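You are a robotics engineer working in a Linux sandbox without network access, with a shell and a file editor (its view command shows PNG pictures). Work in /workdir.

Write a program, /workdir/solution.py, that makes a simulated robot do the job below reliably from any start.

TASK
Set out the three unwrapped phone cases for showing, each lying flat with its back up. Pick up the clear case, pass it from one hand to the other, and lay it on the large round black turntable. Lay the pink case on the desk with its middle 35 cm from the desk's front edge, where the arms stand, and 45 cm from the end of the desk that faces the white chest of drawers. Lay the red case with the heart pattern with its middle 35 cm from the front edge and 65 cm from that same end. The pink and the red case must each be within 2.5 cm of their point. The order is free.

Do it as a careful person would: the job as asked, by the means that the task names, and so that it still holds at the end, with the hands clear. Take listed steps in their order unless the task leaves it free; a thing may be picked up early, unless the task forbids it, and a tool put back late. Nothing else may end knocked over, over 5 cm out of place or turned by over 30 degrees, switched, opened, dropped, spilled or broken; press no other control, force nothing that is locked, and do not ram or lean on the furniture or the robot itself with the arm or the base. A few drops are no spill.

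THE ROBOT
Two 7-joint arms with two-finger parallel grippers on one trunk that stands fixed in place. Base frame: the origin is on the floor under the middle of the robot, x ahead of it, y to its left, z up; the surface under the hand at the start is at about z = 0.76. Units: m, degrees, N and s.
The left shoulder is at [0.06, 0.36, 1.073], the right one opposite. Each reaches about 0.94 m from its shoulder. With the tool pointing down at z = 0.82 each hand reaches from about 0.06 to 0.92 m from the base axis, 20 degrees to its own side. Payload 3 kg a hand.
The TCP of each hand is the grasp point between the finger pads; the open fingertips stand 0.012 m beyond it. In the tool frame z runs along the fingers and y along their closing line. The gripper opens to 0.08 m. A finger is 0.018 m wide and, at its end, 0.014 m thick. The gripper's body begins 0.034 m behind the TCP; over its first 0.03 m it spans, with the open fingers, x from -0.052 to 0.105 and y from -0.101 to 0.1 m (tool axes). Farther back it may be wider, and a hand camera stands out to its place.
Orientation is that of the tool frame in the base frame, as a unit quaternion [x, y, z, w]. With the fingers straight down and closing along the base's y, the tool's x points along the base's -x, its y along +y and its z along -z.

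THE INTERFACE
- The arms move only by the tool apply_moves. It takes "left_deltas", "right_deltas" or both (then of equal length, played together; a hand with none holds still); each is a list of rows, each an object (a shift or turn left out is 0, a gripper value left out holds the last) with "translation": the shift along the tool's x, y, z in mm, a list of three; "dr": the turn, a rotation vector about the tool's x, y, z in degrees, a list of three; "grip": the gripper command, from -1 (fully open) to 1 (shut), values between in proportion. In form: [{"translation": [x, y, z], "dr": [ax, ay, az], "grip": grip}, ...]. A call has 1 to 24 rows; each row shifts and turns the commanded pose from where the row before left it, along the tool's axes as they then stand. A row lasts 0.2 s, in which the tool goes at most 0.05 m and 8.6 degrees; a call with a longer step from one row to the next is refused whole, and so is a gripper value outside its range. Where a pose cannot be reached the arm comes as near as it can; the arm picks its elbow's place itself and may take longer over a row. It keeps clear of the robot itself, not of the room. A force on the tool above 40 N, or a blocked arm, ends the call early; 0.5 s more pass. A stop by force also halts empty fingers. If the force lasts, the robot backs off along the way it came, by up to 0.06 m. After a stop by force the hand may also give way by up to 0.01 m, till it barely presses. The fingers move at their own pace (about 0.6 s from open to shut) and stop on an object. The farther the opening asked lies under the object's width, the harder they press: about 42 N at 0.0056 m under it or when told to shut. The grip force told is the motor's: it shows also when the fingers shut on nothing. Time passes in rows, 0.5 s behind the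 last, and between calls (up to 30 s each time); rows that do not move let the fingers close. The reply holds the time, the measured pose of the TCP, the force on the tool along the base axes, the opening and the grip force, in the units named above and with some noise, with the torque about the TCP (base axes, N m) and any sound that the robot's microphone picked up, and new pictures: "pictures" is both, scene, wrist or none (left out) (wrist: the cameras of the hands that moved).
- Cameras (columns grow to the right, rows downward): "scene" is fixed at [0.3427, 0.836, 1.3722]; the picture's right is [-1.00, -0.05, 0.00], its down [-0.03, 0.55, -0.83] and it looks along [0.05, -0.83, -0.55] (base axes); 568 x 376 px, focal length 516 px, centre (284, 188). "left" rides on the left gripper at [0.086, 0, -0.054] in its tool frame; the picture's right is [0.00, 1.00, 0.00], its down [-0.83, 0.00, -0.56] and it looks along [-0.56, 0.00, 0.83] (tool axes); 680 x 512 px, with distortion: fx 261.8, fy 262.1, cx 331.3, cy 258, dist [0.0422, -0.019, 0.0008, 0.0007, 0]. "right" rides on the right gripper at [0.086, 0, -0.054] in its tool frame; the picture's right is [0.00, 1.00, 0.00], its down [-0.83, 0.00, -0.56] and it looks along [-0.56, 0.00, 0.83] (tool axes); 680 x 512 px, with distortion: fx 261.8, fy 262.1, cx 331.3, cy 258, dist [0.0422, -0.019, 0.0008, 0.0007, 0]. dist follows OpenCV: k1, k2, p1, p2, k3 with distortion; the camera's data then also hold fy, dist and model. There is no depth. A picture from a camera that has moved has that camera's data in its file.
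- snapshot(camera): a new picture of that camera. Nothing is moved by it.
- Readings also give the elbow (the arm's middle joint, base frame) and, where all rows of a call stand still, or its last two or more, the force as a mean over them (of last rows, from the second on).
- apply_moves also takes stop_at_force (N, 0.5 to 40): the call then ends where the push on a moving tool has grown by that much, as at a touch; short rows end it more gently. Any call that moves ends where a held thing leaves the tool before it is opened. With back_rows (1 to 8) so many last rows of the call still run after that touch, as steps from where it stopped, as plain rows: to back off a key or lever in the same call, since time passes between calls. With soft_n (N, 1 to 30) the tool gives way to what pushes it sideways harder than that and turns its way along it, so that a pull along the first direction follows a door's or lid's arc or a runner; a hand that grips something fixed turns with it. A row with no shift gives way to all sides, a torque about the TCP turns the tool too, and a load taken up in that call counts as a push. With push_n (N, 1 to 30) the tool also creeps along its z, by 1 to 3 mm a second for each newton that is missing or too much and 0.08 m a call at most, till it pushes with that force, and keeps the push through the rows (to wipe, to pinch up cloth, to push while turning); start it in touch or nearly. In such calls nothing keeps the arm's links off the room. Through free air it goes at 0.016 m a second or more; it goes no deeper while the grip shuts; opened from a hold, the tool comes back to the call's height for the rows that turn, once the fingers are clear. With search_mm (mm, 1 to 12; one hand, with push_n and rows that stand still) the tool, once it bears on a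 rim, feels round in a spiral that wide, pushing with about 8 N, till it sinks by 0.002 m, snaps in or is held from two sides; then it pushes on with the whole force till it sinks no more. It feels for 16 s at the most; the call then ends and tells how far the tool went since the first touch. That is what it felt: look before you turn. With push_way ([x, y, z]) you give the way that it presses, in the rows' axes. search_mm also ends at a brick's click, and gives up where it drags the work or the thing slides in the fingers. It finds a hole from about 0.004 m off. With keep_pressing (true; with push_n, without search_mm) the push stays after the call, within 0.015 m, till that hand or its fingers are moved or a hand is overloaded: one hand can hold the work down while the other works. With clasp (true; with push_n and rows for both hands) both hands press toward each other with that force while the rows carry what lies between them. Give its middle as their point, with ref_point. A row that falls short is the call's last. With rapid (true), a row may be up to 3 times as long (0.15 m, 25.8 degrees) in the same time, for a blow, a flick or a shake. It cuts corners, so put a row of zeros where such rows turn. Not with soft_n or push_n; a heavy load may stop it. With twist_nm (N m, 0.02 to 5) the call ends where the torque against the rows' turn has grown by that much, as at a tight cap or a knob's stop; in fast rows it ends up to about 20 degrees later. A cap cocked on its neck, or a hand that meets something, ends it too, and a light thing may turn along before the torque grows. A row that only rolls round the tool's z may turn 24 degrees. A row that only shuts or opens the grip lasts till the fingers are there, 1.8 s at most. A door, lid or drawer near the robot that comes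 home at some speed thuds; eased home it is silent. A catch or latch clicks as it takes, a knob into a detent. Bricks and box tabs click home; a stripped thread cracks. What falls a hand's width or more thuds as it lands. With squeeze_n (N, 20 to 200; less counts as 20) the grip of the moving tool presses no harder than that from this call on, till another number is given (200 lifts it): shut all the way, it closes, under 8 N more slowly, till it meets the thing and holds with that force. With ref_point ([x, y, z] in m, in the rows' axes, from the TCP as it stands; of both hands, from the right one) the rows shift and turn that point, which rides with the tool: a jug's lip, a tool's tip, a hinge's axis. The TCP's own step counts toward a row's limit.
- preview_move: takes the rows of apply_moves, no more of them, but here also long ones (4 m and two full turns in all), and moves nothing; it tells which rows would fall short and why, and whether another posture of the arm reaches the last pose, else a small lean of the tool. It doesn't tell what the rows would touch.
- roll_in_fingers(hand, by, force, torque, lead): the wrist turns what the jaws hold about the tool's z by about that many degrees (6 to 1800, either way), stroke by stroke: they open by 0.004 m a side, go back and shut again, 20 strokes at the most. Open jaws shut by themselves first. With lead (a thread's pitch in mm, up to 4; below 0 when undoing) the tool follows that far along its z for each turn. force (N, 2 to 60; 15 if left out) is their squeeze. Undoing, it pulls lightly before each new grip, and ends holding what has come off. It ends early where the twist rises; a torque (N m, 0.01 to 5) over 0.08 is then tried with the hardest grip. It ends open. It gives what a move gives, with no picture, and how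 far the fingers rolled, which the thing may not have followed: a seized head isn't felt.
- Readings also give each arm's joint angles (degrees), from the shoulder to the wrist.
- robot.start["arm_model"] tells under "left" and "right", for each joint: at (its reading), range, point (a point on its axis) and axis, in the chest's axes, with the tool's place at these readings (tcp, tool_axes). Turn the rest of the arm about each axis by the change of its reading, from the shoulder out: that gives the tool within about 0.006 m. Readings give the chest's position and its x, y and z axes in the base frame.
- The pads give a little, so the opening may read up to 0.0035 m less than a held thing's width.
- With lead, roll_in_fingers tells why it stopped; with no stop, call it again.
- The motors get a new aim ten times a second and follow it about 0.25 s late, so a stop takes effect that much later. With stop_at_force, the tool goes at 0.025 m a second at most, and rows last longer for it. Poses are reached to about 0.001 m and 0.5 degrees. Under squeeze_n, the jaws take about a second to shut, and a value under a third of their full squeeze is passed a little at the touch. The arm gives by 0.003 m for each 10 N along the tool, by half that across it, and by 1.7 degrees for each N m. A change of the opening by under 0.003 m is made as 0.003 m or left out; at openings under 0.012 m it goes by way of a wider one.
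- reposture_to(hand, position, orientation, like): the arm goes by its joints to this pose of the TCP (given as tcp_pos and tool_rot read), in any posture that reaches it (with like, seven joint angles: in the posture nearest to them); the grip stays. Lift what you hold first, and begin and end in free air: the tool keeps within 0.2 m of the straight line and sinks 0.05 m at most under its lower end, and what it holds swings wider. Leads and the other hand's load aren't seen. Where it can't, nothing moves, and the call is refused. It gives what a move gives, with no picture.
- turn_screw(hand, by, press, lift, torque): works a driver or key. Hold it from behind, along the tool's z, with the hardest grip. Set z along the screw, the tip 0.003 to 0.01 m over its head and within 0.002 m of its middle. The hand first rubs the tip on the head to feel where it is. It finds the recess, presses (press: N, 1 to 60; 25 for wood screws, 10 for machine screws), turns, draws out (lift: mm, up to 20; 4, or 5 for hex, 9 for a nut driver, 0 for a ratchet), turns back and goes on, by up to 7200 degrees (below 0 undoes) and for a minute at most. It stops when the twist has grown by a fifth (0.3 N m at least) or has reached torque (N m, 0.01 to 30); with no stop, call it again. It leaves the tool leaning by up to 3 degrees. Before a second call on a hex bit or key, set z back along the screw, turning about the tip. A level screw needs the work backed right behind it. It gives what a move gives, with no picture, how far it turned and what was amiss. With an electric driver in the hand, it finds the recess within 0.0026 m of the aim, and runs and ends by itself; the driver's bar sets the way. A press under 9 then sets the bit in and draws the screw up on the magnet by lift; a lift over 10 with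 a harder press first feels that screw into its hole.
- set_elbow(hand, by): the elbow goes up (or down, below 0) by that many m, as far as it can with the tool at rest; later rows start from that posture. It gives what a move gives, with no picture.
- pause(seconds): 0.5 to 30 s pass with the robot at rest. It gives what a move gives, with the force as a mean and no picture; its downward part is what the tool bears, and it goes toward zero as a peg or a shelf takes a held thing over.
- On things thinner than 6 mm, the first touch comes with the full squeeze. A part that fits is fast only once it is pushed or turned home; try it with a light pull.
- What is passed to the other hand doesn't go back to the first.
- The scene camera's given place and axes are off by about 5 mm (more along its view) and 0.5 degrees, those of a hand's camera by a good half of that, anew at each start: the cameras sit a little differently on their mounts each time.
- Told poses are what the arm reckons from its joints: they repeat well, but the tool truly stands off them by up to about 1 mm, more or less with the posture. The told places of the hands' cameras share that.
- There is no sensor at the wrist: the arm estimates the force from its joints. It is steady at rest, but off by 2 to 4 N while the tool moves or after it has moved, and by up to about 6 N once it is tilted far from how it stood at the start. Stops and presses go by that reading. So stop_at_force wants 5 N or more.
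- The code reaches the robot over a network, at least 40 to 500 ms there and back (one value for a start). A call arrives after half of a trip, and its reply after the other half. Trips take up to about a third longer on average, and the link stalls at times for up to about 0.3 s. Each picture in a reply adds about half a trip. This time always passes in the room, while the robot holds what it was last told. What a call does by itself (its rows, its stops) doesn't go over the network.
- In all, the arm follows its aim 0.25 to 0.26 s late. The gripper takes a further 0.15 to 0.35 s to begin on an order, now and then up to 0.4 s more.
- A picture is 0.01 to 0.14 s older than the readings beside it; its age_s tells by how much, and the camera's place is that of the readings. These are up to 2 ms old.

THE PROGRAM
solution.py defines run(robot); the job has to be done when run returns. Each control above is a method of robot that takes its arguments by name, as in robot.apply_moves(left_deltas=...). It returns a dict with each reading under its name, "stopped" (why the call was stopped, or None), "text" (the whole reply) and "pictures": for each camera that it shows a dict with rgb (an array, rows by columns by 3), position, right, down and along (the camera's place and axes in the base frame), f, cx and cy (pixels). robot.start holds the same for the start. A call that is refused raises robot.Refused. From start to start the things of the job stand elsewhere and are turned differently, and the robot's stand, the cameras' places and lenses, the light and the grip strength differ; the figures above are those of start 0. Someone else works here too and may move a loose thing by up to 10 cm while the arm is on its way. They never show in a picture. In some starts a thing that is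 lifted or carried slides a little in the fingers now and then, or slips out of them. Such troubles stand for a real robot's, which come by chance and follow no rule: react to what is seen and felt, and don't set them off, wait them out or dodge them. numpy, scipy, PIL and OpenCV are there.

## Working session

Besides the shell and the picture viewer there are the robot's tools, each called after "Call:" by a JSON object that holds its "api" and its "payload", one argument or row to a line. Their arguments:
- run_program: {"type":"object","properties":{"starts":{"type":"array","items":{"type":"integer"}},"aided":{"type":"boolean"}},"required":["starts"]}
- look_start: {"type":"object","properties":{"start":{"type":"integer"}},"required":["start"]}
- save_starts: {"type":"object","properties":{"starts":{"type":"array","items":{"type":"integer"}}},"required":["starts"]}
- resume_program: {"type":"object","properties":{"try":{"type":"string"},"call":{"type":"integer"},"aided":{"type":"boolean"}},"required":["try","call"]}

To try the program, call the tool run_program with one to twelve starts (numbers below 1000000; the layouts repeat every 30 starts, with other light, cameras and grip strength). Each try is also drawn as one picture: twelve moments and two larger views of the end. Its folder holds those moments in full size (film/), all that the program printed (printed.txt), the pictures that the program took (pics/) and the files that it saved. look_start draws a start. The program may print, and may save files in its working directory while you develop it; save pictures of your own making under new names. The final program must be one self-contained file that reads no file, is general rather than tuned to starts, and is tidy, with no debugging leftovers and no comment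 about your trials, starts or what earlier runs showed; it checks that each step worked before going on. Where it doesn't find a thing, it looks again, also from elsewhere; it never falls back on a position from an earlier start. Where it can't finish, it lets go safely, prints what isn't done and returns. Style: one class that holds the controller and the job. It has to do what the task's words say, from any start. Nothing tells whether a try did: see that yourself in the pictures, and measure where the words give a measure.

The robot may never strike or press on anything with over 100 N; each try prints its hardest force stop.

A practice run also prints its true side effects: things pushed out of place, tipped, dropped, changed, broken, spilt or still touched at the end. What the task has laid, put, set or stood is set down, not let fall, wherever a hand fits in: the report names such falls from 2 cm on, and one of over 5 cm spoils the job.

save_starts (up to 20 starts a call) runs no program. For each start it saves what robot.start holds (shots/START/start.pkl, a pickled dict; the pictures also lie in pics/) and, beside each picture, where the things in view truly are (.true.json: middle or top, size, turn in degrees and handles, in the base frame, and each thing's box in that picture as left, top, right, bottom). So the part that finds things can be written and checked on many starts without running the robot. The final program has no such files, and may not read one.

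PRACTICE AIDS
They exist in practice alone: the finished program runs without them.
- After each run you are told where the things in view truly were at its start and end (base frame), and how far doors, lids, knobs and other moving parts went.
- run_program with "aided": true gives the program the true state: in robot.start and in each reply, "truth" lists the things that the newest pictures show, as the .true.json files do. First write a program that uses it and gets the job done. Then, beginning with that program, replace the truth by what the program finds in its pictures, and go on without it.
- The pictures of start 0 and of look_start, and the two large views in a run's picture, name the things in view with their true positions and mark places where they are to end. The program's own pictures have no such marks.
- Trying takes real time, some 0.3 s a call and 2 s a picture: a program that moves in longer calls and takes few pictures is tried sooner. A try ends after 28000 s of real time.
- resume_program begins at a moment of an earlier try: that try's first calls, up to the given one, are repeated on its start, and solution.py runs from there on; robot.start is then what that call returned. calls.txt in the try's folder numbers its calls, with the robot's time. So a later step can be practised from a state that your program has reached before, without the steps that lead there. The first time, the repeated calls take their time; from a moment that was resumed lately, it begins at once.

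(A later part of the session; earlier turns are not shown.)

Call:
{"api": "run_program", "payload": {
  "starts": [1026,1027,1028,1029,1030,1031,1032,1033]
}}

```text
start 1026: the program ran to its end; ended at 179 s after 101 calls; force stops 0; side effects: none; picture: runs/033_start1026/film.png
truly, at the start (base frame, m): clear argyle phone case middle [0.396, 0.082, 0.766], turned -123.0 degrees; turntable top [0.76, -0.145, 0.799], turned -90.0 degrees; pink argyle phone case middle [0.347, -0.063, 0.766], turned -90.0 degrees; right side of the desk top [0.59, 0.0, 0.76], turned -90.0 degrees; red heart phone case middle [0.329, 0.236, 0.766], turned -90.0 degrees; desk middle [0.571, 0.5, 0.38], turned -90.0 degrees; printer 7 key middle [0.666, -0.308, 0.813], slid to -0.0 (shut 0.0, open 0.002); printer 4 key middle [0.691, -0.308, 0.813], slid to -0.0 (shut 0.0, open 0.002); printer 1 key middle [0.716, -0.308, 0.813], slid to -0.0 (shut 0.0, open 0.002); printer 8 key middle [0.666, -0.336, 0.813], slid to -0.0 (shut 0.0, open 0.002); turntable power key middle [0.682, -0.145, 0.776], slid to -0.0 (shut 0.0, open 0.002); printer 5 key middle [0.691, -0.336, 0.813], slid to -0.0 (shut 0.0, open 0.002); spray pump middle [0.525, -0.385, 0.891], slid to -0.0 (shut 0.0, open 0.006); turntable platter middle [0.76, -0.145, 0.796], turned to -0.0 degrees (shut 0.0, open 360.0); printer 2 key middle [0.716, -0.336, 0.813], slid to -0.0 (shut 0.0, open 0.002); printer 9 key middle [0.666, -0.364, 0.813], slid to -0.0 (shut 0.0, open 0.002)
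truly, at the end (base frame, m): clear argyle phone case middle [0.745, -0.148, 0.805], turned -50.0 degrees; turntable top [0.76, -0.145, 0.799], turned -90.0 degrees; pink argyle phone case middle [0.538, -0.001, 0.766], turned -90.0 degrees; right side of the desk top [0.59, 0.0, 0.76], turned -90.0 degrees; red heart phone case middle [0.537, 0.202, 0.766], turned -90.0 degrees; desk middle [0.571, 0.5, 0.38], turned -90.0 degrees; spray pump middle [0.525, -0.385, 0.891], slid to -0.0 (shut 0.0, open 0.006); screen cleaner spray middle [0.525, -0.385, 0.819], turned -90.0 degrees; printer print key middle [0.666, -0.392, 0.813], slid to -0.0 (shut 0.0, open 0.002); printer 9 key middle [0.666, -0.364, 0.813], slid to -0.0 (shut 0.0, open 0.002); printer 8 key middle [0.666, -0.336, 0.813], slid to -0.0 (shut 0.0, open 0.002); printer 0 key middle [0.691, -0.392, 0.813], slid to -0.0 (shut 0.0, open 0.002); printer 6 key middle [0.691, -0.364, 0.813], slid to -0.0 (shut 0.0, open 0.002); printer 7 key middle [0.666, -0.308, 0.813], slid to -0.0 (shut 0.0, open 0.002); printer 5 key middle [0.691, -0.336, 0.813], slid to -0.0 (shut 0.0, open 0.002); printer clear key middle [0.716, -0.392, 0.813], slid to -0.0 (shut 0.0, open 0.002)
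truly, parts that move: printer 7 key slides from 0 (shut) to 2 (open) mm: -0 at the start, -0 to -0 on the way, -0 at the end; printer 4 key slides from 0 (shut) to 2 (open) mm: -0 at the start, -0 to -0 on the way, -0 at the end; printer 1 key slides from 0 (shut) to 2 (open) mm: -0 at the start, -0 to -0 on the way, -0 at the end; printer 8 key slides from 0 (shut) to 2 (open) mm: -0 at the start, -0 to -0 on the way, -0 at the end; turntable power key slides from 0 (shut) to 2 (open) mm: -0 at the start, -0 to -0 on the way, -0 at the end; printer 5 key slides from 0 (shut) to 2 (open) mm: -0 at the start, -0 to -0 on the way, -0 at the end; spray pump slides from 0 (shut) to 6 (open) mm: -0 at the start, -0 to -0 on the way, -0 at the end; turntable platter turns from 0 (shut) to 360 (open) degrees: -0 at the start, -0.1 to 0.1 on the way, 0.1 at the end
All three cases are set out.

start 1027: the program ran to its end; ended at 164 s after 101 calls; force stops 0; side effects: none; picture: runs/033_start1027/film.png
truly, at the start (base frame, m): clear argyle phone case middle [0.429, 0.019, 0.766], turned -77.0 degrees; turntable top [0.81, -0.195, 0.799], turned -90.0 degrees; pink argyle phone case middle [0.447, -0.119, 0.766], turned -90.0 degrees; right side of the desk top [0.64, -0.05, 0.76], turned -90.0 degrees; red heart phone case middle [0.402, 0.155, 0.766], turned -90.0 degrees; desk middle [0.621, 0.45, 0.38], turned -90.0 degrees; spray pump middle [0.575, -0.435, 0.891], slid to -0.0 (shut 0.0, open 0.006); red flower phone case middle [0.766, 0.308, 0.767], turned -84.0 degrees; red flower case bag middle [0.763, 0.307, 0.767]; screen cleaner spray middle [0.575, -0.435, 0.819], turned -90.0 degrees; microfibre cloth middle [0.594,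 -0.252, 0.761], its own corners [[0.518, -0.186, 0.761], [0.529, -0.324, 0.761], [0.666, -0.317, 0.761], [0.655, -0.18, 0.761]], 100% lying open; printer 7 key middle [0.716, -0.358, 0.813], slid to -0.0 (shut 0.0, open 0.002); printer 8 key middle [0.716, -0.386, 0.813], slid to -0.0 (shut 0.0, open 0.002); printer 4 key middle [0.741, -0.358, 0.813], slid to -0.0 (shut 0.0, open 0.002); volume up key middle [0.543, 0.42, 0.764], slid to -0.0 (shut 0.0, open 0.001); black dragon phone case middle [0.776, 0.423, 0.767], turned -87.0 degrees
truly, at the end (base frame, m): clear argyle phone case middle [0.797, -0.197, 0.805], turned -50.0 degrees; turntable top [0.81, -0.195, 0.799], turned -90.0 degrees; pink argyle phone case middle [0.587, -0.051, 0.766], turned -90.0 degrees; right side of the desk top [0.64, -0.05, 0.76], turned -90.0 degrees; red heart phone case middle [0.587, 0.149, 0.766], turned -90.0 degrees; desk middle [0.621, 0.45, 0.38], turned -90.0 degrees; spray pump middle [0.575, -0.435, 0.891], slid to -0.0 (shut 0.0, open 0.006); screen cleaner spray middle [0.575, -0.435, 0.819], turned -90.0 degrees; phone middle [0.5, 0.461, 0.765], turned -90.0 degrees; printer 9 key middle [0.716, -0.414, 0.813], slid to -0.0 (shut 0.0, open 0.002); printer print key middle [0.716, -0.442, 0.813], slid to -0.0 (shut 0.0, open 0.002); printer 8 key middle [0.716, -0.386, 0.813], slid to -0.0 (shut 0.0, open 0.002); printer 7 key middle [0.716, -0.358, 0.813], slid to -0.0 (shut 0.0, open 0.002); printer 6 key middle [0.741, -0.414, 0.813], slid to -0.0 (shut 0.0, open 0.002); printer 0 key middle [0.741, -0.442, 0.813], slid to -0.0 (shut 0.0, open 0.002); printer 5 key middle [0.741, -0.386, 0.813], slid to -0.0 (shut 0.0, open 0.002)
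truly, parts that move: spray pump slides from 0 (shut) to 6 (open) mm: -0 at the start, -0 to -0 on the way, -0 at the end; printer 7 key slides from 0 (shut) to 2 (open) mm: -0 at the start, -0 to -0 on the way, -0 at the end; printer 8 key slides from 0 (shut) to 2 (open) mm: -0 at the start, -0 to -0 on the way, -0 at the end; printer 4 key slides from 0 (shut) to 2 (open) mm: -0 at the start, -0 to -0 on the way, -0 at the end; volume up key slides from 0 (shut) to 1 (open) mm: -0 at the start, -0 to -0 on the way, -0 at the end; printer 9 key slides from 0 (shut) to 2 (open) mm: -0 at the start, -0 to -0 on the way, -0 at the end; printer 5 key slides from 0 (shut) to 2 (open) mm: -0 at the start, -0 to -0 on the way, -0 at the end; volume down key slides from 0 (shut) to 1 (open) mm: -0 at the start, -0 to -0 on the way, -0 at the end
All three cases are set out.

start 1028: the program ran to its end; ended at 187 s after 104 calls; force stops 0; side effects: none; picture: runs/033_start1028/film.png
truly, at the start (base frame, m): clear argyle phone case middle [0.279, 0.027, 0.766], turned -91.0 degrees; turntable top [0.76, -0.195, 0.799], turned -90.0 degrees; pink argyle phone case middle [0.309, -0.177, 0.766], turned -90.0 degrees; right side of the desk top [0.59, -0.05, 0.76], turned -90.0 degrees; red heart phone case middle [0.266, 0.15, 0.766], turned -90.0 degrees; desk middle [0.571, 0.45, 0.38], turned -90.0 degrees; turntable power key middle [0.682, -0.195, 0.776], slid to -0.0 (shut 0.0, open 0.002); printer 7 key middle [0.666, -0.358, 0.813], slid to -0.0 (shut 0.0, open 0.002); microfibre cloth middle [0.544, -0.252, 0.761], its own corners [[0.468, -0.186, 0.761], [0.479, -0.324, 0.761], [0.616, -0.317, 0.761], [0.605, -0.18, 0.761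]], 100% lying open; printer 4 key middle [0.691, -0.358, 0.813], slid to -0.0 (shut 0.0, open 0.002); printer 8 key middle [0.666, -0.386, 0.813], slid to -0.0 (shut 0.0, open 0.002); printer 1 key middle [0.716, -0.358, 0.813], slid to -0.0 (shut 0.0, open 0.002); turntable platter middle [0.76, -0.195, 0.796], turned to -0.0 degrees (shut 0.0, open 360.0); printer 5 key middle [0.691, -0.386, 0.813], slid to -0.0 (shut 0.0, open 0.002); red flower phone case middle [0.716, 0.308, 0.767], turned -84.0 degrees; red flower case bag middle [0.713, 0.307, 0.767]
truly, at the end (base frame, m): clear argyle phone case middle [0.747, -0.197, 0.805], turned -51.0 degrees; turntable top [0.76, -0.195, 0.799], turned -90.0 degrees; pink argyle phone case middle [0.536, -0.056, 0.766], turned -90.0 degrees; right side of the desk top [0.59, -0.05, 0.76], turned -90.0 degrees; red heart phone case middle [0.536, 0.148, 0.766], turned -90.0 degrees; desk middle [0.571, 0.45, 0.38], turned -90.0 degrees; spray pump middle [0.525, -0.435, 0.891], slid to -0.0 (shut 0.0, open 0.006); screen cleaner spray middle [0.525, -0.435, 0.819], turned -90.0 degrees; printer 9 key middle [0.666, -0.414, 0.813], slid to -0.0 (shut 0.0, open 0.002); printer print key middle [0.666, -0.442, 0.813], slid to -0.0 (shut 0.0, open 0.002); printer 8 key middle [0.666, -0.386, 0.813], slid to -0.0 (shut 0.0, open 0.002); printer 7 key middle [0.666, -0.358, 0.813], slid to -0.0 (shut 0.0, open 0.002); printer 6 key middle [0.691, -0.414, 0.813], slid to -0.0 (shut 0.0, open 0.002); printer 0 key middle [0.691, -0.442, 0.813], slid to -0.0 (shut 0.0, open 0.002); printer 5 key middle [0.691, -0.386, 0.813], slid to -0.0 (shut 0.0, open 0.002); printer 4 key middle [0.691, -0.358, 0.813], slid to -0.0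 (shut 0.0, open 0.002)
truly, parts that move: turntable power key slides from 0 (shut) to 2 (open) mm: -0 at the start, -0 to -0 on the way, -0 at the end; printer 7 key slides from 0 (shut) to 2 (open) mm: -0 at the start, -0 to -0 on the way, -0 at the end; printer 4 key slides from 0 (shut) to 2 (open) mm: -0 at the start, -0 to -0 on the way, -0 at the end; printer 8 key slides from 0 (shut) to 2 (open) mm: -0 at the start, -0 to -0 on the way, -0 at the end; printer 1 key slides from 0 (shut) to 2 (open) mm: -0 at the start, -0 to -0 on the way, -0 at the end; turntable platter turns from 0 (shut) to 360 (open) degrees: -0 at the start, -0.3 to 0.2 on the way, 0.1 at the end; printer 5 key slides from 0 (shut) to 2 (open) mm: -0 at the start, -0 to -0 on the way, -0 at the end; printer 2 key slides from 0 (shut) to 2 (open) mm: -0 at the start, -0 to -0 on the way, -0 at the end
All three cases are set out.

start 1029: the program ran to its end; ended at 185 s after 114 calls; force stops 0; side effects: none; picture: runs/033_start1029/film.png
truly, at the start (base frame, m): clear argyle phone case middle [0.38, 0.153, 0.766], turned -90.0 degrees; turntable top [0.81, -0.195, 0.799], turned -90.0 degrees; pink argyle phone case middle [0.324, -0.074, 0.766], turned -90.0 degrees; right side of the desk top [0.64, -0.05, 0.76], turned -90.0 degrees; red heart phone case middle [0.335, 0.265, 0.766], turned -90.0 degrees; desk middle [0.621, 0.45, 0.38], turned -90.0 degrees; turntable power key middle [0.732, -0.195, 0.776], slid to -0.0 (shut 0.0, open 0.002); printer 7 key middle [0.716, -0.358, 0.813], slid to -0.0 (shut 0.0, open 0.002); microfibre cloth middle [0.594, -0.252, 0.761], its own corners [[0.518, -0.186, 0.761], [0.529, -0.324, 0.761],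 [0.666, -0.317, 0.761], [0.655, -0.18, 0.761]], 100% lying open; printer 4 key middle [0.741, -0.358, 0.813], slid to -0.0 (shut 0.0, open 0.002); spray pump middle [0.575, -0.435, 0.891], slid to -0.0 (shut 0.0, open 0.006); turntable platter middle [0.81, -0.195, 0.796], turned to -0.0 degrees (shut 0.0, open 360.0); printer 1 key middle [0.766, -0.358, 0.813], slid to -0.0 (shut 0.0, open 0.002); printer 8 key middle [0.716, -0.386, 0.813], slid to -0.0 (shut 0.0, open 0.002); printer 5 key middle [0.741, -0.386, 0.813], slid to -0.0 (shut 0.0, open 0.002); display turntable middle [0.81, -0.195, 0.775], turned -90.0 degrees
truly, at the end (base frame, m): clear argyle phone case middle [0.799, -0.194, 0.805], turned -50.0 degrees; turntable top [0.81, -0.195, 0.799], turned -90.0 degrees; pink argyle phone case middle [0.587, -0.053, 0.766], turned -90.0 degrees; right side of the desk top [0.64, -0.05, 0.76], turned -90.0 degrees; red heart phone case middle [0.589, 0.148, 0.766], turned -90.0 degrees; desk middle [0.621, 0.45, 0.38], turned -90.0 degrees; spray pump middle [0.575, -0.435, 0.891], slid to -0.0 (shut 0.0, open 0.006); screen cleaner spray middle [0.575, -0.435, 0.819], turned -90.0 degrees; printer 9 key middle [0.716, -0.414, 0.813], slid to -0.0 (shut 0.0, open 0.002); printer print key middle [0.716, -0.442, 0.813], slid to -0.0 (shut 0.0, open 0.002); printer 8 key middle [0.716, -0.386, 0.813], slid to -0.0 (shut 0.0, open 0.002); printer 7 key middle [0.716, -0.358, 0.813], slid to -0.0 (shut 0.0, open 0.002); printer 6 key middle [0.741, -0.414, 0.813], slid to -0.0 (shut 0.0, open 0.002); printer 0 key middle [0.741, -0.442, 0.813], slid to -0.0 (shut 0.0, open 0.002); printer 5 key middle [0.741, -0.386, 0.813], slid to -0.0 (shut 0.0, open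 0.002); printer 4 key middle [0.741, -0.358, 0.813], slid to -0.0 (shut 0.0, open 0.002)
truly, parts that move: turntable power key slides from 0 (shut) to 2 (open) mm: -0 at the start, -0 to -0 on the way, -0 at the end; printer 7 key slides from 0 (shut) to 2 (open) mm: -0 at the start, -0 to -0 on the way, -0 at the end; printer 4 key slides from 0 (shut) to 2 (open) mm: -0 at the start, -0 to -0 on the way, -0 at the end; spray pump slides from 0 (shut) to 6 (open) mm: -0 at the start, -0 to -0 on the way, -0 at the end; turntable platter turns from 0 (shut) to 360 (open) degrees: -0 at the start, -0 to 0.4 on the way, 0.4 at the end; printer 1 key slides from 0 (shut) to 2 (open) mm: -0 at the start, -0 to -0 on the way, -0 at the end; printer 8 key slides from 0 (shut) to 2 (open) mm: -0 at the start, -0 to -0 on the way, -0 at the end; printer 5 key slides from 0 (shut) to 2 (open) mm: -0 at the start, -0 to -0 on the way, -0 at the end
The pink case: it is no longer under the finger.
All three cases are set out.

start 1030: the program ran to its end; ended at 281 s after 160 calls; force stops 0; side effects: none; picture: runs/033_start1030/film.png
truly, at the start (base frame, m): clear argyle phone case middle [0.258, -0.042, 0.766], turned 16.0 degrees; turntable top [0.76, -0.195, 0.799], turned -90.0 degrees; pink argyle phone case middle [0.252, -0.236, 0.766], turned -90.0 degrees; right side of the desk top [0.59, -0.05, 0.76], turned -90.0 degrees; red heart phone case middle [0.268, 0.114, 0.766], turned -90.0 degrees; desk middle [0.57, 0.45, 0.38], turned -90.0 degrees; spray pump middle [0.525, -0.435, 0.891], slid to -0.0 (shut 0.0, open 0.006); screen cleaner spray middle [0.525, -0.435, 0.819], turned -90.0 degrees; printer 7 key middle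 [0.666, -0.358, 0.813], slid to -0.0 (shut 0.0, open 0.002); printer 8 key middle [0.666, -0.386, 0.813], slid to -0.0 (shut 0.0, open 0.002); printer 9 key middle [0.666, -0.414, 0.813], slid to -0.0 (shut 0.0, open 0.002); printer 4 key middle [0.691, -0.358, 0.813], slid to -0.0 (shut 0.0, open 0.002); printer 5 key middle [0.691, -0.386, 0.813], slid to -0.0 (shut 0.0, open 0.002); printer print key middle [0.666, -0.442, 0.813], slid to -0.0 (shut 0.0, open 0.002); printer 6 key middle [0.691, -0.414, 0.813], slid to -0.0 (shut 0.0, open 0.002); printer 1 key middle [0.716, -0.358, 0.813], slid to -0.0 (shut 0.0, open 0.002)
truly, at the end (base frame, m): clear argyle phone case middle [0.749, -0.197, 0.805], turned -50.0 degrees; turntable top [0.76, -0.195, 0.799], turned -90.0 degrees; pink argyle phone case middle [0.536, -0.053, 0.766], turned -90.0 degrees; right side of the desk top [0.59, -0.05, 0.76], turned -90.0 degrees; red heart phone case middle [0.538, 0.149, 0.766], turned -90.0 degrees; desk middle [0.57, 0.45, 0.38], turned -90.0 degrees; spray pump middle [0.525, -0.435, 0.891], slid to -0.0 (shut 0.0, open 0.006); screen cleaner spray middle [0.525, -0.435, 0.819], turned -90.0 degrees; printer 9 key middle [0.666, -0.414, 0.813], slid to -0.0 (shut 0.0, open 0.002); printer print key middle [0.666, -0.442, 0.813], slid to -0.0 (shut 0.0, open 0.002); printer 8 key middle [0.666, -0.386, 0.813], slid to -0.0 (shut 0.0, open 0.002); printer 7 key middle [0.666, -0.358, 0.813], slid to -0.0 (shut 0.0, open 0.002); printer 6 key middle [0.691, -0.414, 0.813], slid to -0.0 (shut 0.0, open 0.002); printer 0 key middle [0.691, -0.442, 0.813], slid to -0.0 (shut 0.0, open 0.002); printer 5 key middle [0.691, -0.386, 0.813], slid to -0.0 (shut 0.0,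 open 0.002); printer 4 key middle [0.691, -0.358, 0.813], slid to -0.0 (shut 0.0, open 0.002)
truly, parts that move: spray pump slides from 0 (shut) to 6 (open) mm: -0 at the start, -0 to -0 on the way, -0 at the end; printer 7 key slides from 0 (shut) to 2 (open) mm: -0 at the start, -0 to -0 on the way, -0 at the end; printer 8 key slides from 0 (shut) to 2 (open) mm: -0 at the start, -0 to -0 on the way, -0 at the end; printer 9 key slides from 0 (shut) to 2 (open) mm: -0 at the start, -0 to -0 on the way, -0 at the end; printer 4 key slides from 0 (shut) to 2 (open) mm: -0 at the start, -0 to -0 on the way, -0 at the end; printer 5 key slides from 0 (shut) to 2 (open) mm: -0 at the start, -0 to -0 on the way, -0 at the end; printer print key slides from 0 (shut) to 2 (open) mm: -0 at the start, -0 to -0 on the way, -0 at the end; printer 6 key slides from 0 (shut) to 2 (open) mm: -0 at the start, -0 to -0 on the way, -0 at the end
The pink case: stopped in row 4 (left hand): the held thing left the tool; the commanded pose is now the measured one.
The red case: stopped in row 4 (right hand): the held thing left the tool; the commanded pose is now the measured one.
The red case: stopped in row 4 (right hand): the held thing left the tool; the commanded pose is now the measured one.
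All three cases are set out.

start 1031: the program ran to its end; ended at 160 s after 100 calls; force stops 0; side effects: none; picture: runs/033_start1031/film.png
truly, at the start (base frame, m): clear argyle phone case middle [0.416, 0.064, 0.766], turned 80.0 degrees; turntable top [0.81, -0.195, 0.799], turned -90.0 degrees; pink argyle phone case middle [0.385, -0.071, 0.766], turned -90.0 degrees; right side of the desk top [0.64, -0.05, 0.76], turned -90.0 degrees; red heart phone case middle [0.456, 0.183, 0.766], turned -90.0 degrees; desk middle [0.621, 0.45, 0.38], turned -90.0 degrees; spray pump middle [0.575, -0.435, 0.891], slid to -0.0 (shut 0.0, open 0.006); screen cleaner spray middle [0.575, -0.435, 0.819], turned -90.0 degrees; microfibre cloth middle [0.594, -0.252, 0.761], its own corners [[0.518, -0.186, 0.761], [0.529, -0.324, 0.761], [0.666, -0.317, 0.761], [0.655, -0.18, 0.761]], 100% lying open; printer 7 key middle [0.716, -0.358, 0.813], slid to -0.0 (shut 0.0, open 0.002); printer 8 key middle [0.716, -0.386, 0.813], slid to -0.0 (shut 0.0, open 0.002); printer 4 key middle [0.741, -0.358, 0.813], slid to -0.0 (shut 0.0, open 0.002); printer 9 key middle [0.716, -0.414, 0.813], slid to -0.0 (shut 0.0, open 0.002); printer 5 key middle [0.741, -0.386, 0.813], slid to -0.0 (shut 0.0, open 0.002); printer 1 key middle [0.766, -0.358, 0.813], slid to -0.0 (shut 0.0, open 0.002); printer print key middle [0.716, -0.442, 0.813], slid to -0.0 (shut 0.0, open 0.002)
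truly, at the end (base frame, m): clear argyle phone case middle [0.797, -0.198, 0.805], turned -50.0 degrees; turntable top [0.81, -0.195, 0.799], turned -88.0 degrees; pink argyle phone case middle [0.587, -0.051, 0.766], turned -90.0 degrees; right side of the desk top [0.64, -0.05, 0.76], turned -90.0 degrees; red heart phone case middle [0.587, 0.149, 0.766], turned -90.0 degrees; desk middle [0.621, 0.45, 0.38], turned -90.0 degrees; spray pump middle [0.575, -0.435, 0.891], slid to -0.0 (shut 0.0, open 0.006); screen cleaner spray middle [0.575, -0.435, 0.819], turned -90.0 degrees; phone middle [0.5, 0.512, 0.765], turned -90.0 degrees; printer 9 key middle [0.716, -0.414, 0.813], slid to -0.0 (shut 0.0, open 0.002); printer print key middle [0.716, -0.442, 0.813], slid to -0.0 (shut 0.0, open 0.002); printer 8 key middle [0.716, -0.386, 0.813], slid to -0.0 (shut 0.0, open 0.002); printer 7 key middle [0.716, -0.358, 0.813], slid to -0.0 (shut 0.0, open 0.002); printer 6 key middle [0.741, -0.414, 0.813], slid to -0.0 (shut 0.0, open 0.002); printer 0 key middle [0.741, -0.442, 0.813], slid to -0.0 (shut 0.0, open 0.002); printer 5 key middle [0.741, -0.386, 0.813], slid to -0.0 (shut 0.0, open 0.002)
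truly, parts that move: spray pump slides from 0 (shut) to 6 (open) mm: -0 at the start, -0 to -0 on the way, -0 at the end; printer 7 key slides from 0 (shut) to 2 (open) mm: -0 at the start, -0 to -0 on the way, -0 at the end; printer 8 key slides from 0 (shut) to 2 (open) mm: -0 at the start, -0 to -0 on the way, -0 at the end; printer 4 key slides from 0 (shut) to 2 (open) mm: -0 at the start, -0 to -0 on the way, -0 at the end; printer 9 key slides from 0 (shut) to 2 (open) mm: -0 at the start, -0 to -0 on the way, -0 at the end; printer 5 key slides from 0 (shut) to 2 (open) mm: -0 at the start, -0 to -0 on the way, -0 at the end; printer 1 key slides from 0 (shut) to 2 (open) mm: -0 at the start, -0 to -0 on the way, -0 at the end; printer print key slides from 0 (shut) to 2 (open) mm: -0 at the start, -0 to -0 on the way, -0 at the end
All three cases are set out.

start 1032: the program ran to its end; ended at 275 s after 134 calls; force stops 0; side effects: none; picture: runs/033_start1032/film.png
truly, at the start (base frame, m): clear argyle phone case middle [0.323, 0.028, 0.766], turned 11.0 degrees; turntable top [0.76, -0.245, 0.799], turned -90.0 degrees; pink argyle phone case middle [0.304, -0.125, 0.766], turned -90.0 degrees; right side of the desk top [0.59, -0.1, 0.76], turned -90.0 degrees; red heart phone case middle [0.311, 0.224, 0.766], turned -90.0 degrees; desk middle [0.57, 0.4, 0.38], turned -90.0 degrees; microfibre cloth middle [0.544, -0.302, 0.761], its own corners [[0.468, -0.236, 0.761], [0.479, -0.373, 0.761], [0.616, -0.367, 0.761], [0.605, -0.23, 0.761]], 100% lying open; spray pump middle [0.525, -0.485, 0.891], slid to -0.0 (shut 0.0, open 0.006); turntable power key middle [0.682, -0.245, 0.776], slid to -0.0 (shut 0.0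, open 0.002); red flower phone case middle [0.715, 0.258, 0.767], turned -84.0 degrees; red flower case bag middle [0.713, 0.258, 0.767]; printer 7 key middle [0.666, -0.408, 0.813], slid to -0.0 (shut 0.0, open 0.002); printer 4 key middle [0.691, -0.408, 0.813], slid to -0.0 (shut 0.0, open 0.002); screen cleaner spray middle [0.525, -0.485, 0.819], turned -90.0 degrees; printer 8 key middle [0.666, -0.436, 0.813], slid to -0.0 (shut 0.0, open 0.002); turntable platter middle [0.76, -0.245, 0.796], turned to -0.0 degrees (shut 0.0, open 360.0)
truly, at the end (base frame, m): clear argyle phone case middle [0.75, -0.247, 0.805], turned -50.0 degrees; turntable top [0.76, -0.245, 0.799], turned -89.0 degrees; pink argyle phone case middle [0.539, -0.099, 0.766], turned -90.0 degrees; right side of the desk top [0.59, -0.1, 0.76], turned -90.0 degrees; red heart phone case middle [0.538, 0.103, 0.766], turned -90.0 degrees; desk middle [0.57, 0.4, 0.38], turned -90.0 degrees; spray pump middle [0.525, -0.485, 0.891], slid to -0.0 (shut 0.0, open 0.006); screen cleaner spray middle [0.525, -0.485, 0.819], turned -90.0 degrees; printer 7 key middle [0.666, -0.408, 0.813], slid to -0.0 (shut 0.0, open 0.002); printer 8 key middle [0.666, -0.436, 0.813], slid to -0.0 (shut 0.0, open 0.002); printer 9 key middle [0.666, -0.464, 0.813], slid to -0.0 (shut 0.0, open 0.002); printer print key middle [0.666, -0.492, 0.813], slid to -0.0 (shut 0.0, open 0.002); printer 4 key middle [0.691, -0.408, 0.813], slid to -0.0 (shut 0.0, open 0.002); printer 5 key middle [0.691, -0.436, 0.813], slid to -0.0 (shut 0.0, open 0.002); printer 6 key middle [0.691, -0.464, 0.813], slid to -0.0 (shut 0.0, open 0.002); printer 0 key middle [0.691, -0.492, 0.813], slid to -0.0 (shut 0.0, open 0.002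)
truly, parts that move: spray pump slides from 0 (shut) to 6 (open) mm: -0 at the start, -0 to -0 on the way, -0 at the end; turntable power key slides from 0 (shut) to 2 (open) mm: -0 at the start, -0 to -0 on the way, -0 at the end; printer 7 key slides from 0 (shut) to 2 (open) mm: -0 at the start, -0 to -0 on the way, -0 at the end; printer 4 key slides from 0 (shut) to 2 (open) mm: -0 at the start, -0 to -0 on the way, -0 at the end; printer 8 key slides from 0 (shut) to 2 (open) mm: -0 at the start, -0 to -0 on the way, -0 at the end; turntable platter turns from 0 (shut) to 360 (open) degrees: -0 at the start, -0.4 to 1 on the way, 1 at the end; volume up key slides from 0 (shut) to 1 (open) mm: -0 at the start, -0 to -0 on the way, -0 at the end; volume down key slides from 0 (shut) to 1 (open) mm: -0 at the start, -0 to -0 on the way, -0 at the end
The pink case: stopped in row 4 (left hand): the held thing left the tool; the commanded pose is now the measured one.
The pink case: it is no longer under the finger.
All three cases are set out.

start 1033: the program ran to its end; ended at 170 s after 102 calls; force stops 0; side effects: none; picture: runs/033_start1033/film.png
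truly, at the start (base frame, m): clear argyle phone case middle [0.299, -0.03, 0.766], turned -90.0 degrees; turntable top [0.76, -0.195, 0.799], turned -90.0 degrees; pink argyle phone case middle [0.245, -0.15, 0.766], turned -90.0 degrees; right side of the desk top [0.59, -0.05, 0.76], turned -90.0 degrees; red heart phone case middle [0.272, 0.203, 0.766], turned -90.0 degrees; desk middle [0.57, 0.45, 0.38], turned -90.0 degrees; spray pump middle [0.525, -0.435, 0.891], slid to -0.0 (shut 0.0, open 0.006); printer 7 key middle [0.666, -0.358, 0.813], slid to -0.0 (shut 0.0, open 0.002); red flower phone case middle [0.715, 0.308, 0.767], turned -84.0 degrees; screen cleaner spray middle [0.525, -0.435, 0.819], turned -90.0 degrees; red flower case bag middle [0.713, 0.308, 0.767]; printer 8 key middle [0.666, -0.386, 0.813], slid to -0.0 (shut 0.0, open 0.002); microfibre cloth middle [0.544, -0.252, 0.761], its own corners [[0.468, -0.186, 0.761], [0.479, -0.323, 0.761], [0.616, -0.317, 0.761], [0.605, -0.18, 0.761]], 100% lying open; printer 4 key middle [0.691, -0.358, 0.813], slid to -0.0 (shut 0.0, open 0.002); printer 9 key middle [0.666, -0.414, 0.813], slid to -0.0 (shut 0.0, open 0.002); printer 5 key middle [0.691, -0.386, 0.813], slid to -0.0 (shut 0.0, open 0.002)
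truly, at the end (base frame, m): clear argyle phone case middle [0.746, -0.197, 0.805], turned -50.0 degrees; turntable top [0.76, -0.195, 0.799], turned -90.0 degrees; pink argyle phone case middle [0.538, -0.049, 0.766], turned -90.0 degrees; right side of the desk top [0.59, -0.05, 0.76], turned -90.0 degrees; red heart phone case middle [0.54, 0.149, 0.766], turned -90.0 degrees; desk middle [0.57, 0.45, 0.38], turned -90.0 degrees; spray pump middle [0.525, -0.435, 0.891], slid to -0.0 (shut 0.0, open 0.006); screen cleaner spray middle [0.525, -0.435, 0.819], turned -90.0 degrees; printer 9 key middle [0.666, -0.414, 0.813], slid to -0.0 (shut 0.0, open 0.002); printer print key middle [0.666, -0.442, 0.813], slid to -0.0 (shut 0.0, open 0.002); printer 8 key middle [0.666, -0.386, 0.813], slid to -0.0 (shut 0.0, open 0.002); printer 7 key middle [0.666, -0.358, 0.813], slid to -0.0 (shut 0.0, open 0.002); printer 6 key middle [0.691, -0.414, 0.813], slid to -0.0 (shut 0.0, open 0.002); printer 0 key middle [0.691, -0.442, 0.813], slid to -0.0 (shut 0.0, open 0.002); printer 5 key middle [0.691, -0.386, 0.813], slid to -0.0 (shut 0.0, open 0.002); printer 4 key middle [0.691, -0.358, 0.813], slid to -0.0 (shut 0.0, open 0.002)
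truly, parts that move: spray pump slides from 0 (shut) to 6 (open) mm: -0 at the start, -0 to -0 on the way, -0 at the end; printer 7 key slides from 0 (shut) to 2 (open) mm: -0 at the start, -0 to -0 on the way, -0 at the end; printer 8 key slides from 0 (shut) to 2 (open) mm: -0 at the start, -0 to -0 on the way, -0 at the end; printer 4 key slides from 0 (shut) to 2 (open) mm: -0 at the start, -0 to -0 on the way, -0 at the end; printer 9 key slides from 0 (shut) to 2 (open) mm: -0 at the start, -0 to -0 on the way, -0 at the end; printer 5 key slides from 0 (shut) to 2 (open) mm: -0 at the start, -0 to -0 on the way, -0 at the end; printer 1 key slides from 0 (shut) to 2 (open) mm: -0 at the start, -0 to -0 on the way, -0 at the end; printer 6 key slides from 0 (shut) to 2 (open) mm: -0 at the start, -0 to -0 on the way, -0 at the end
All three cases are set out.
```

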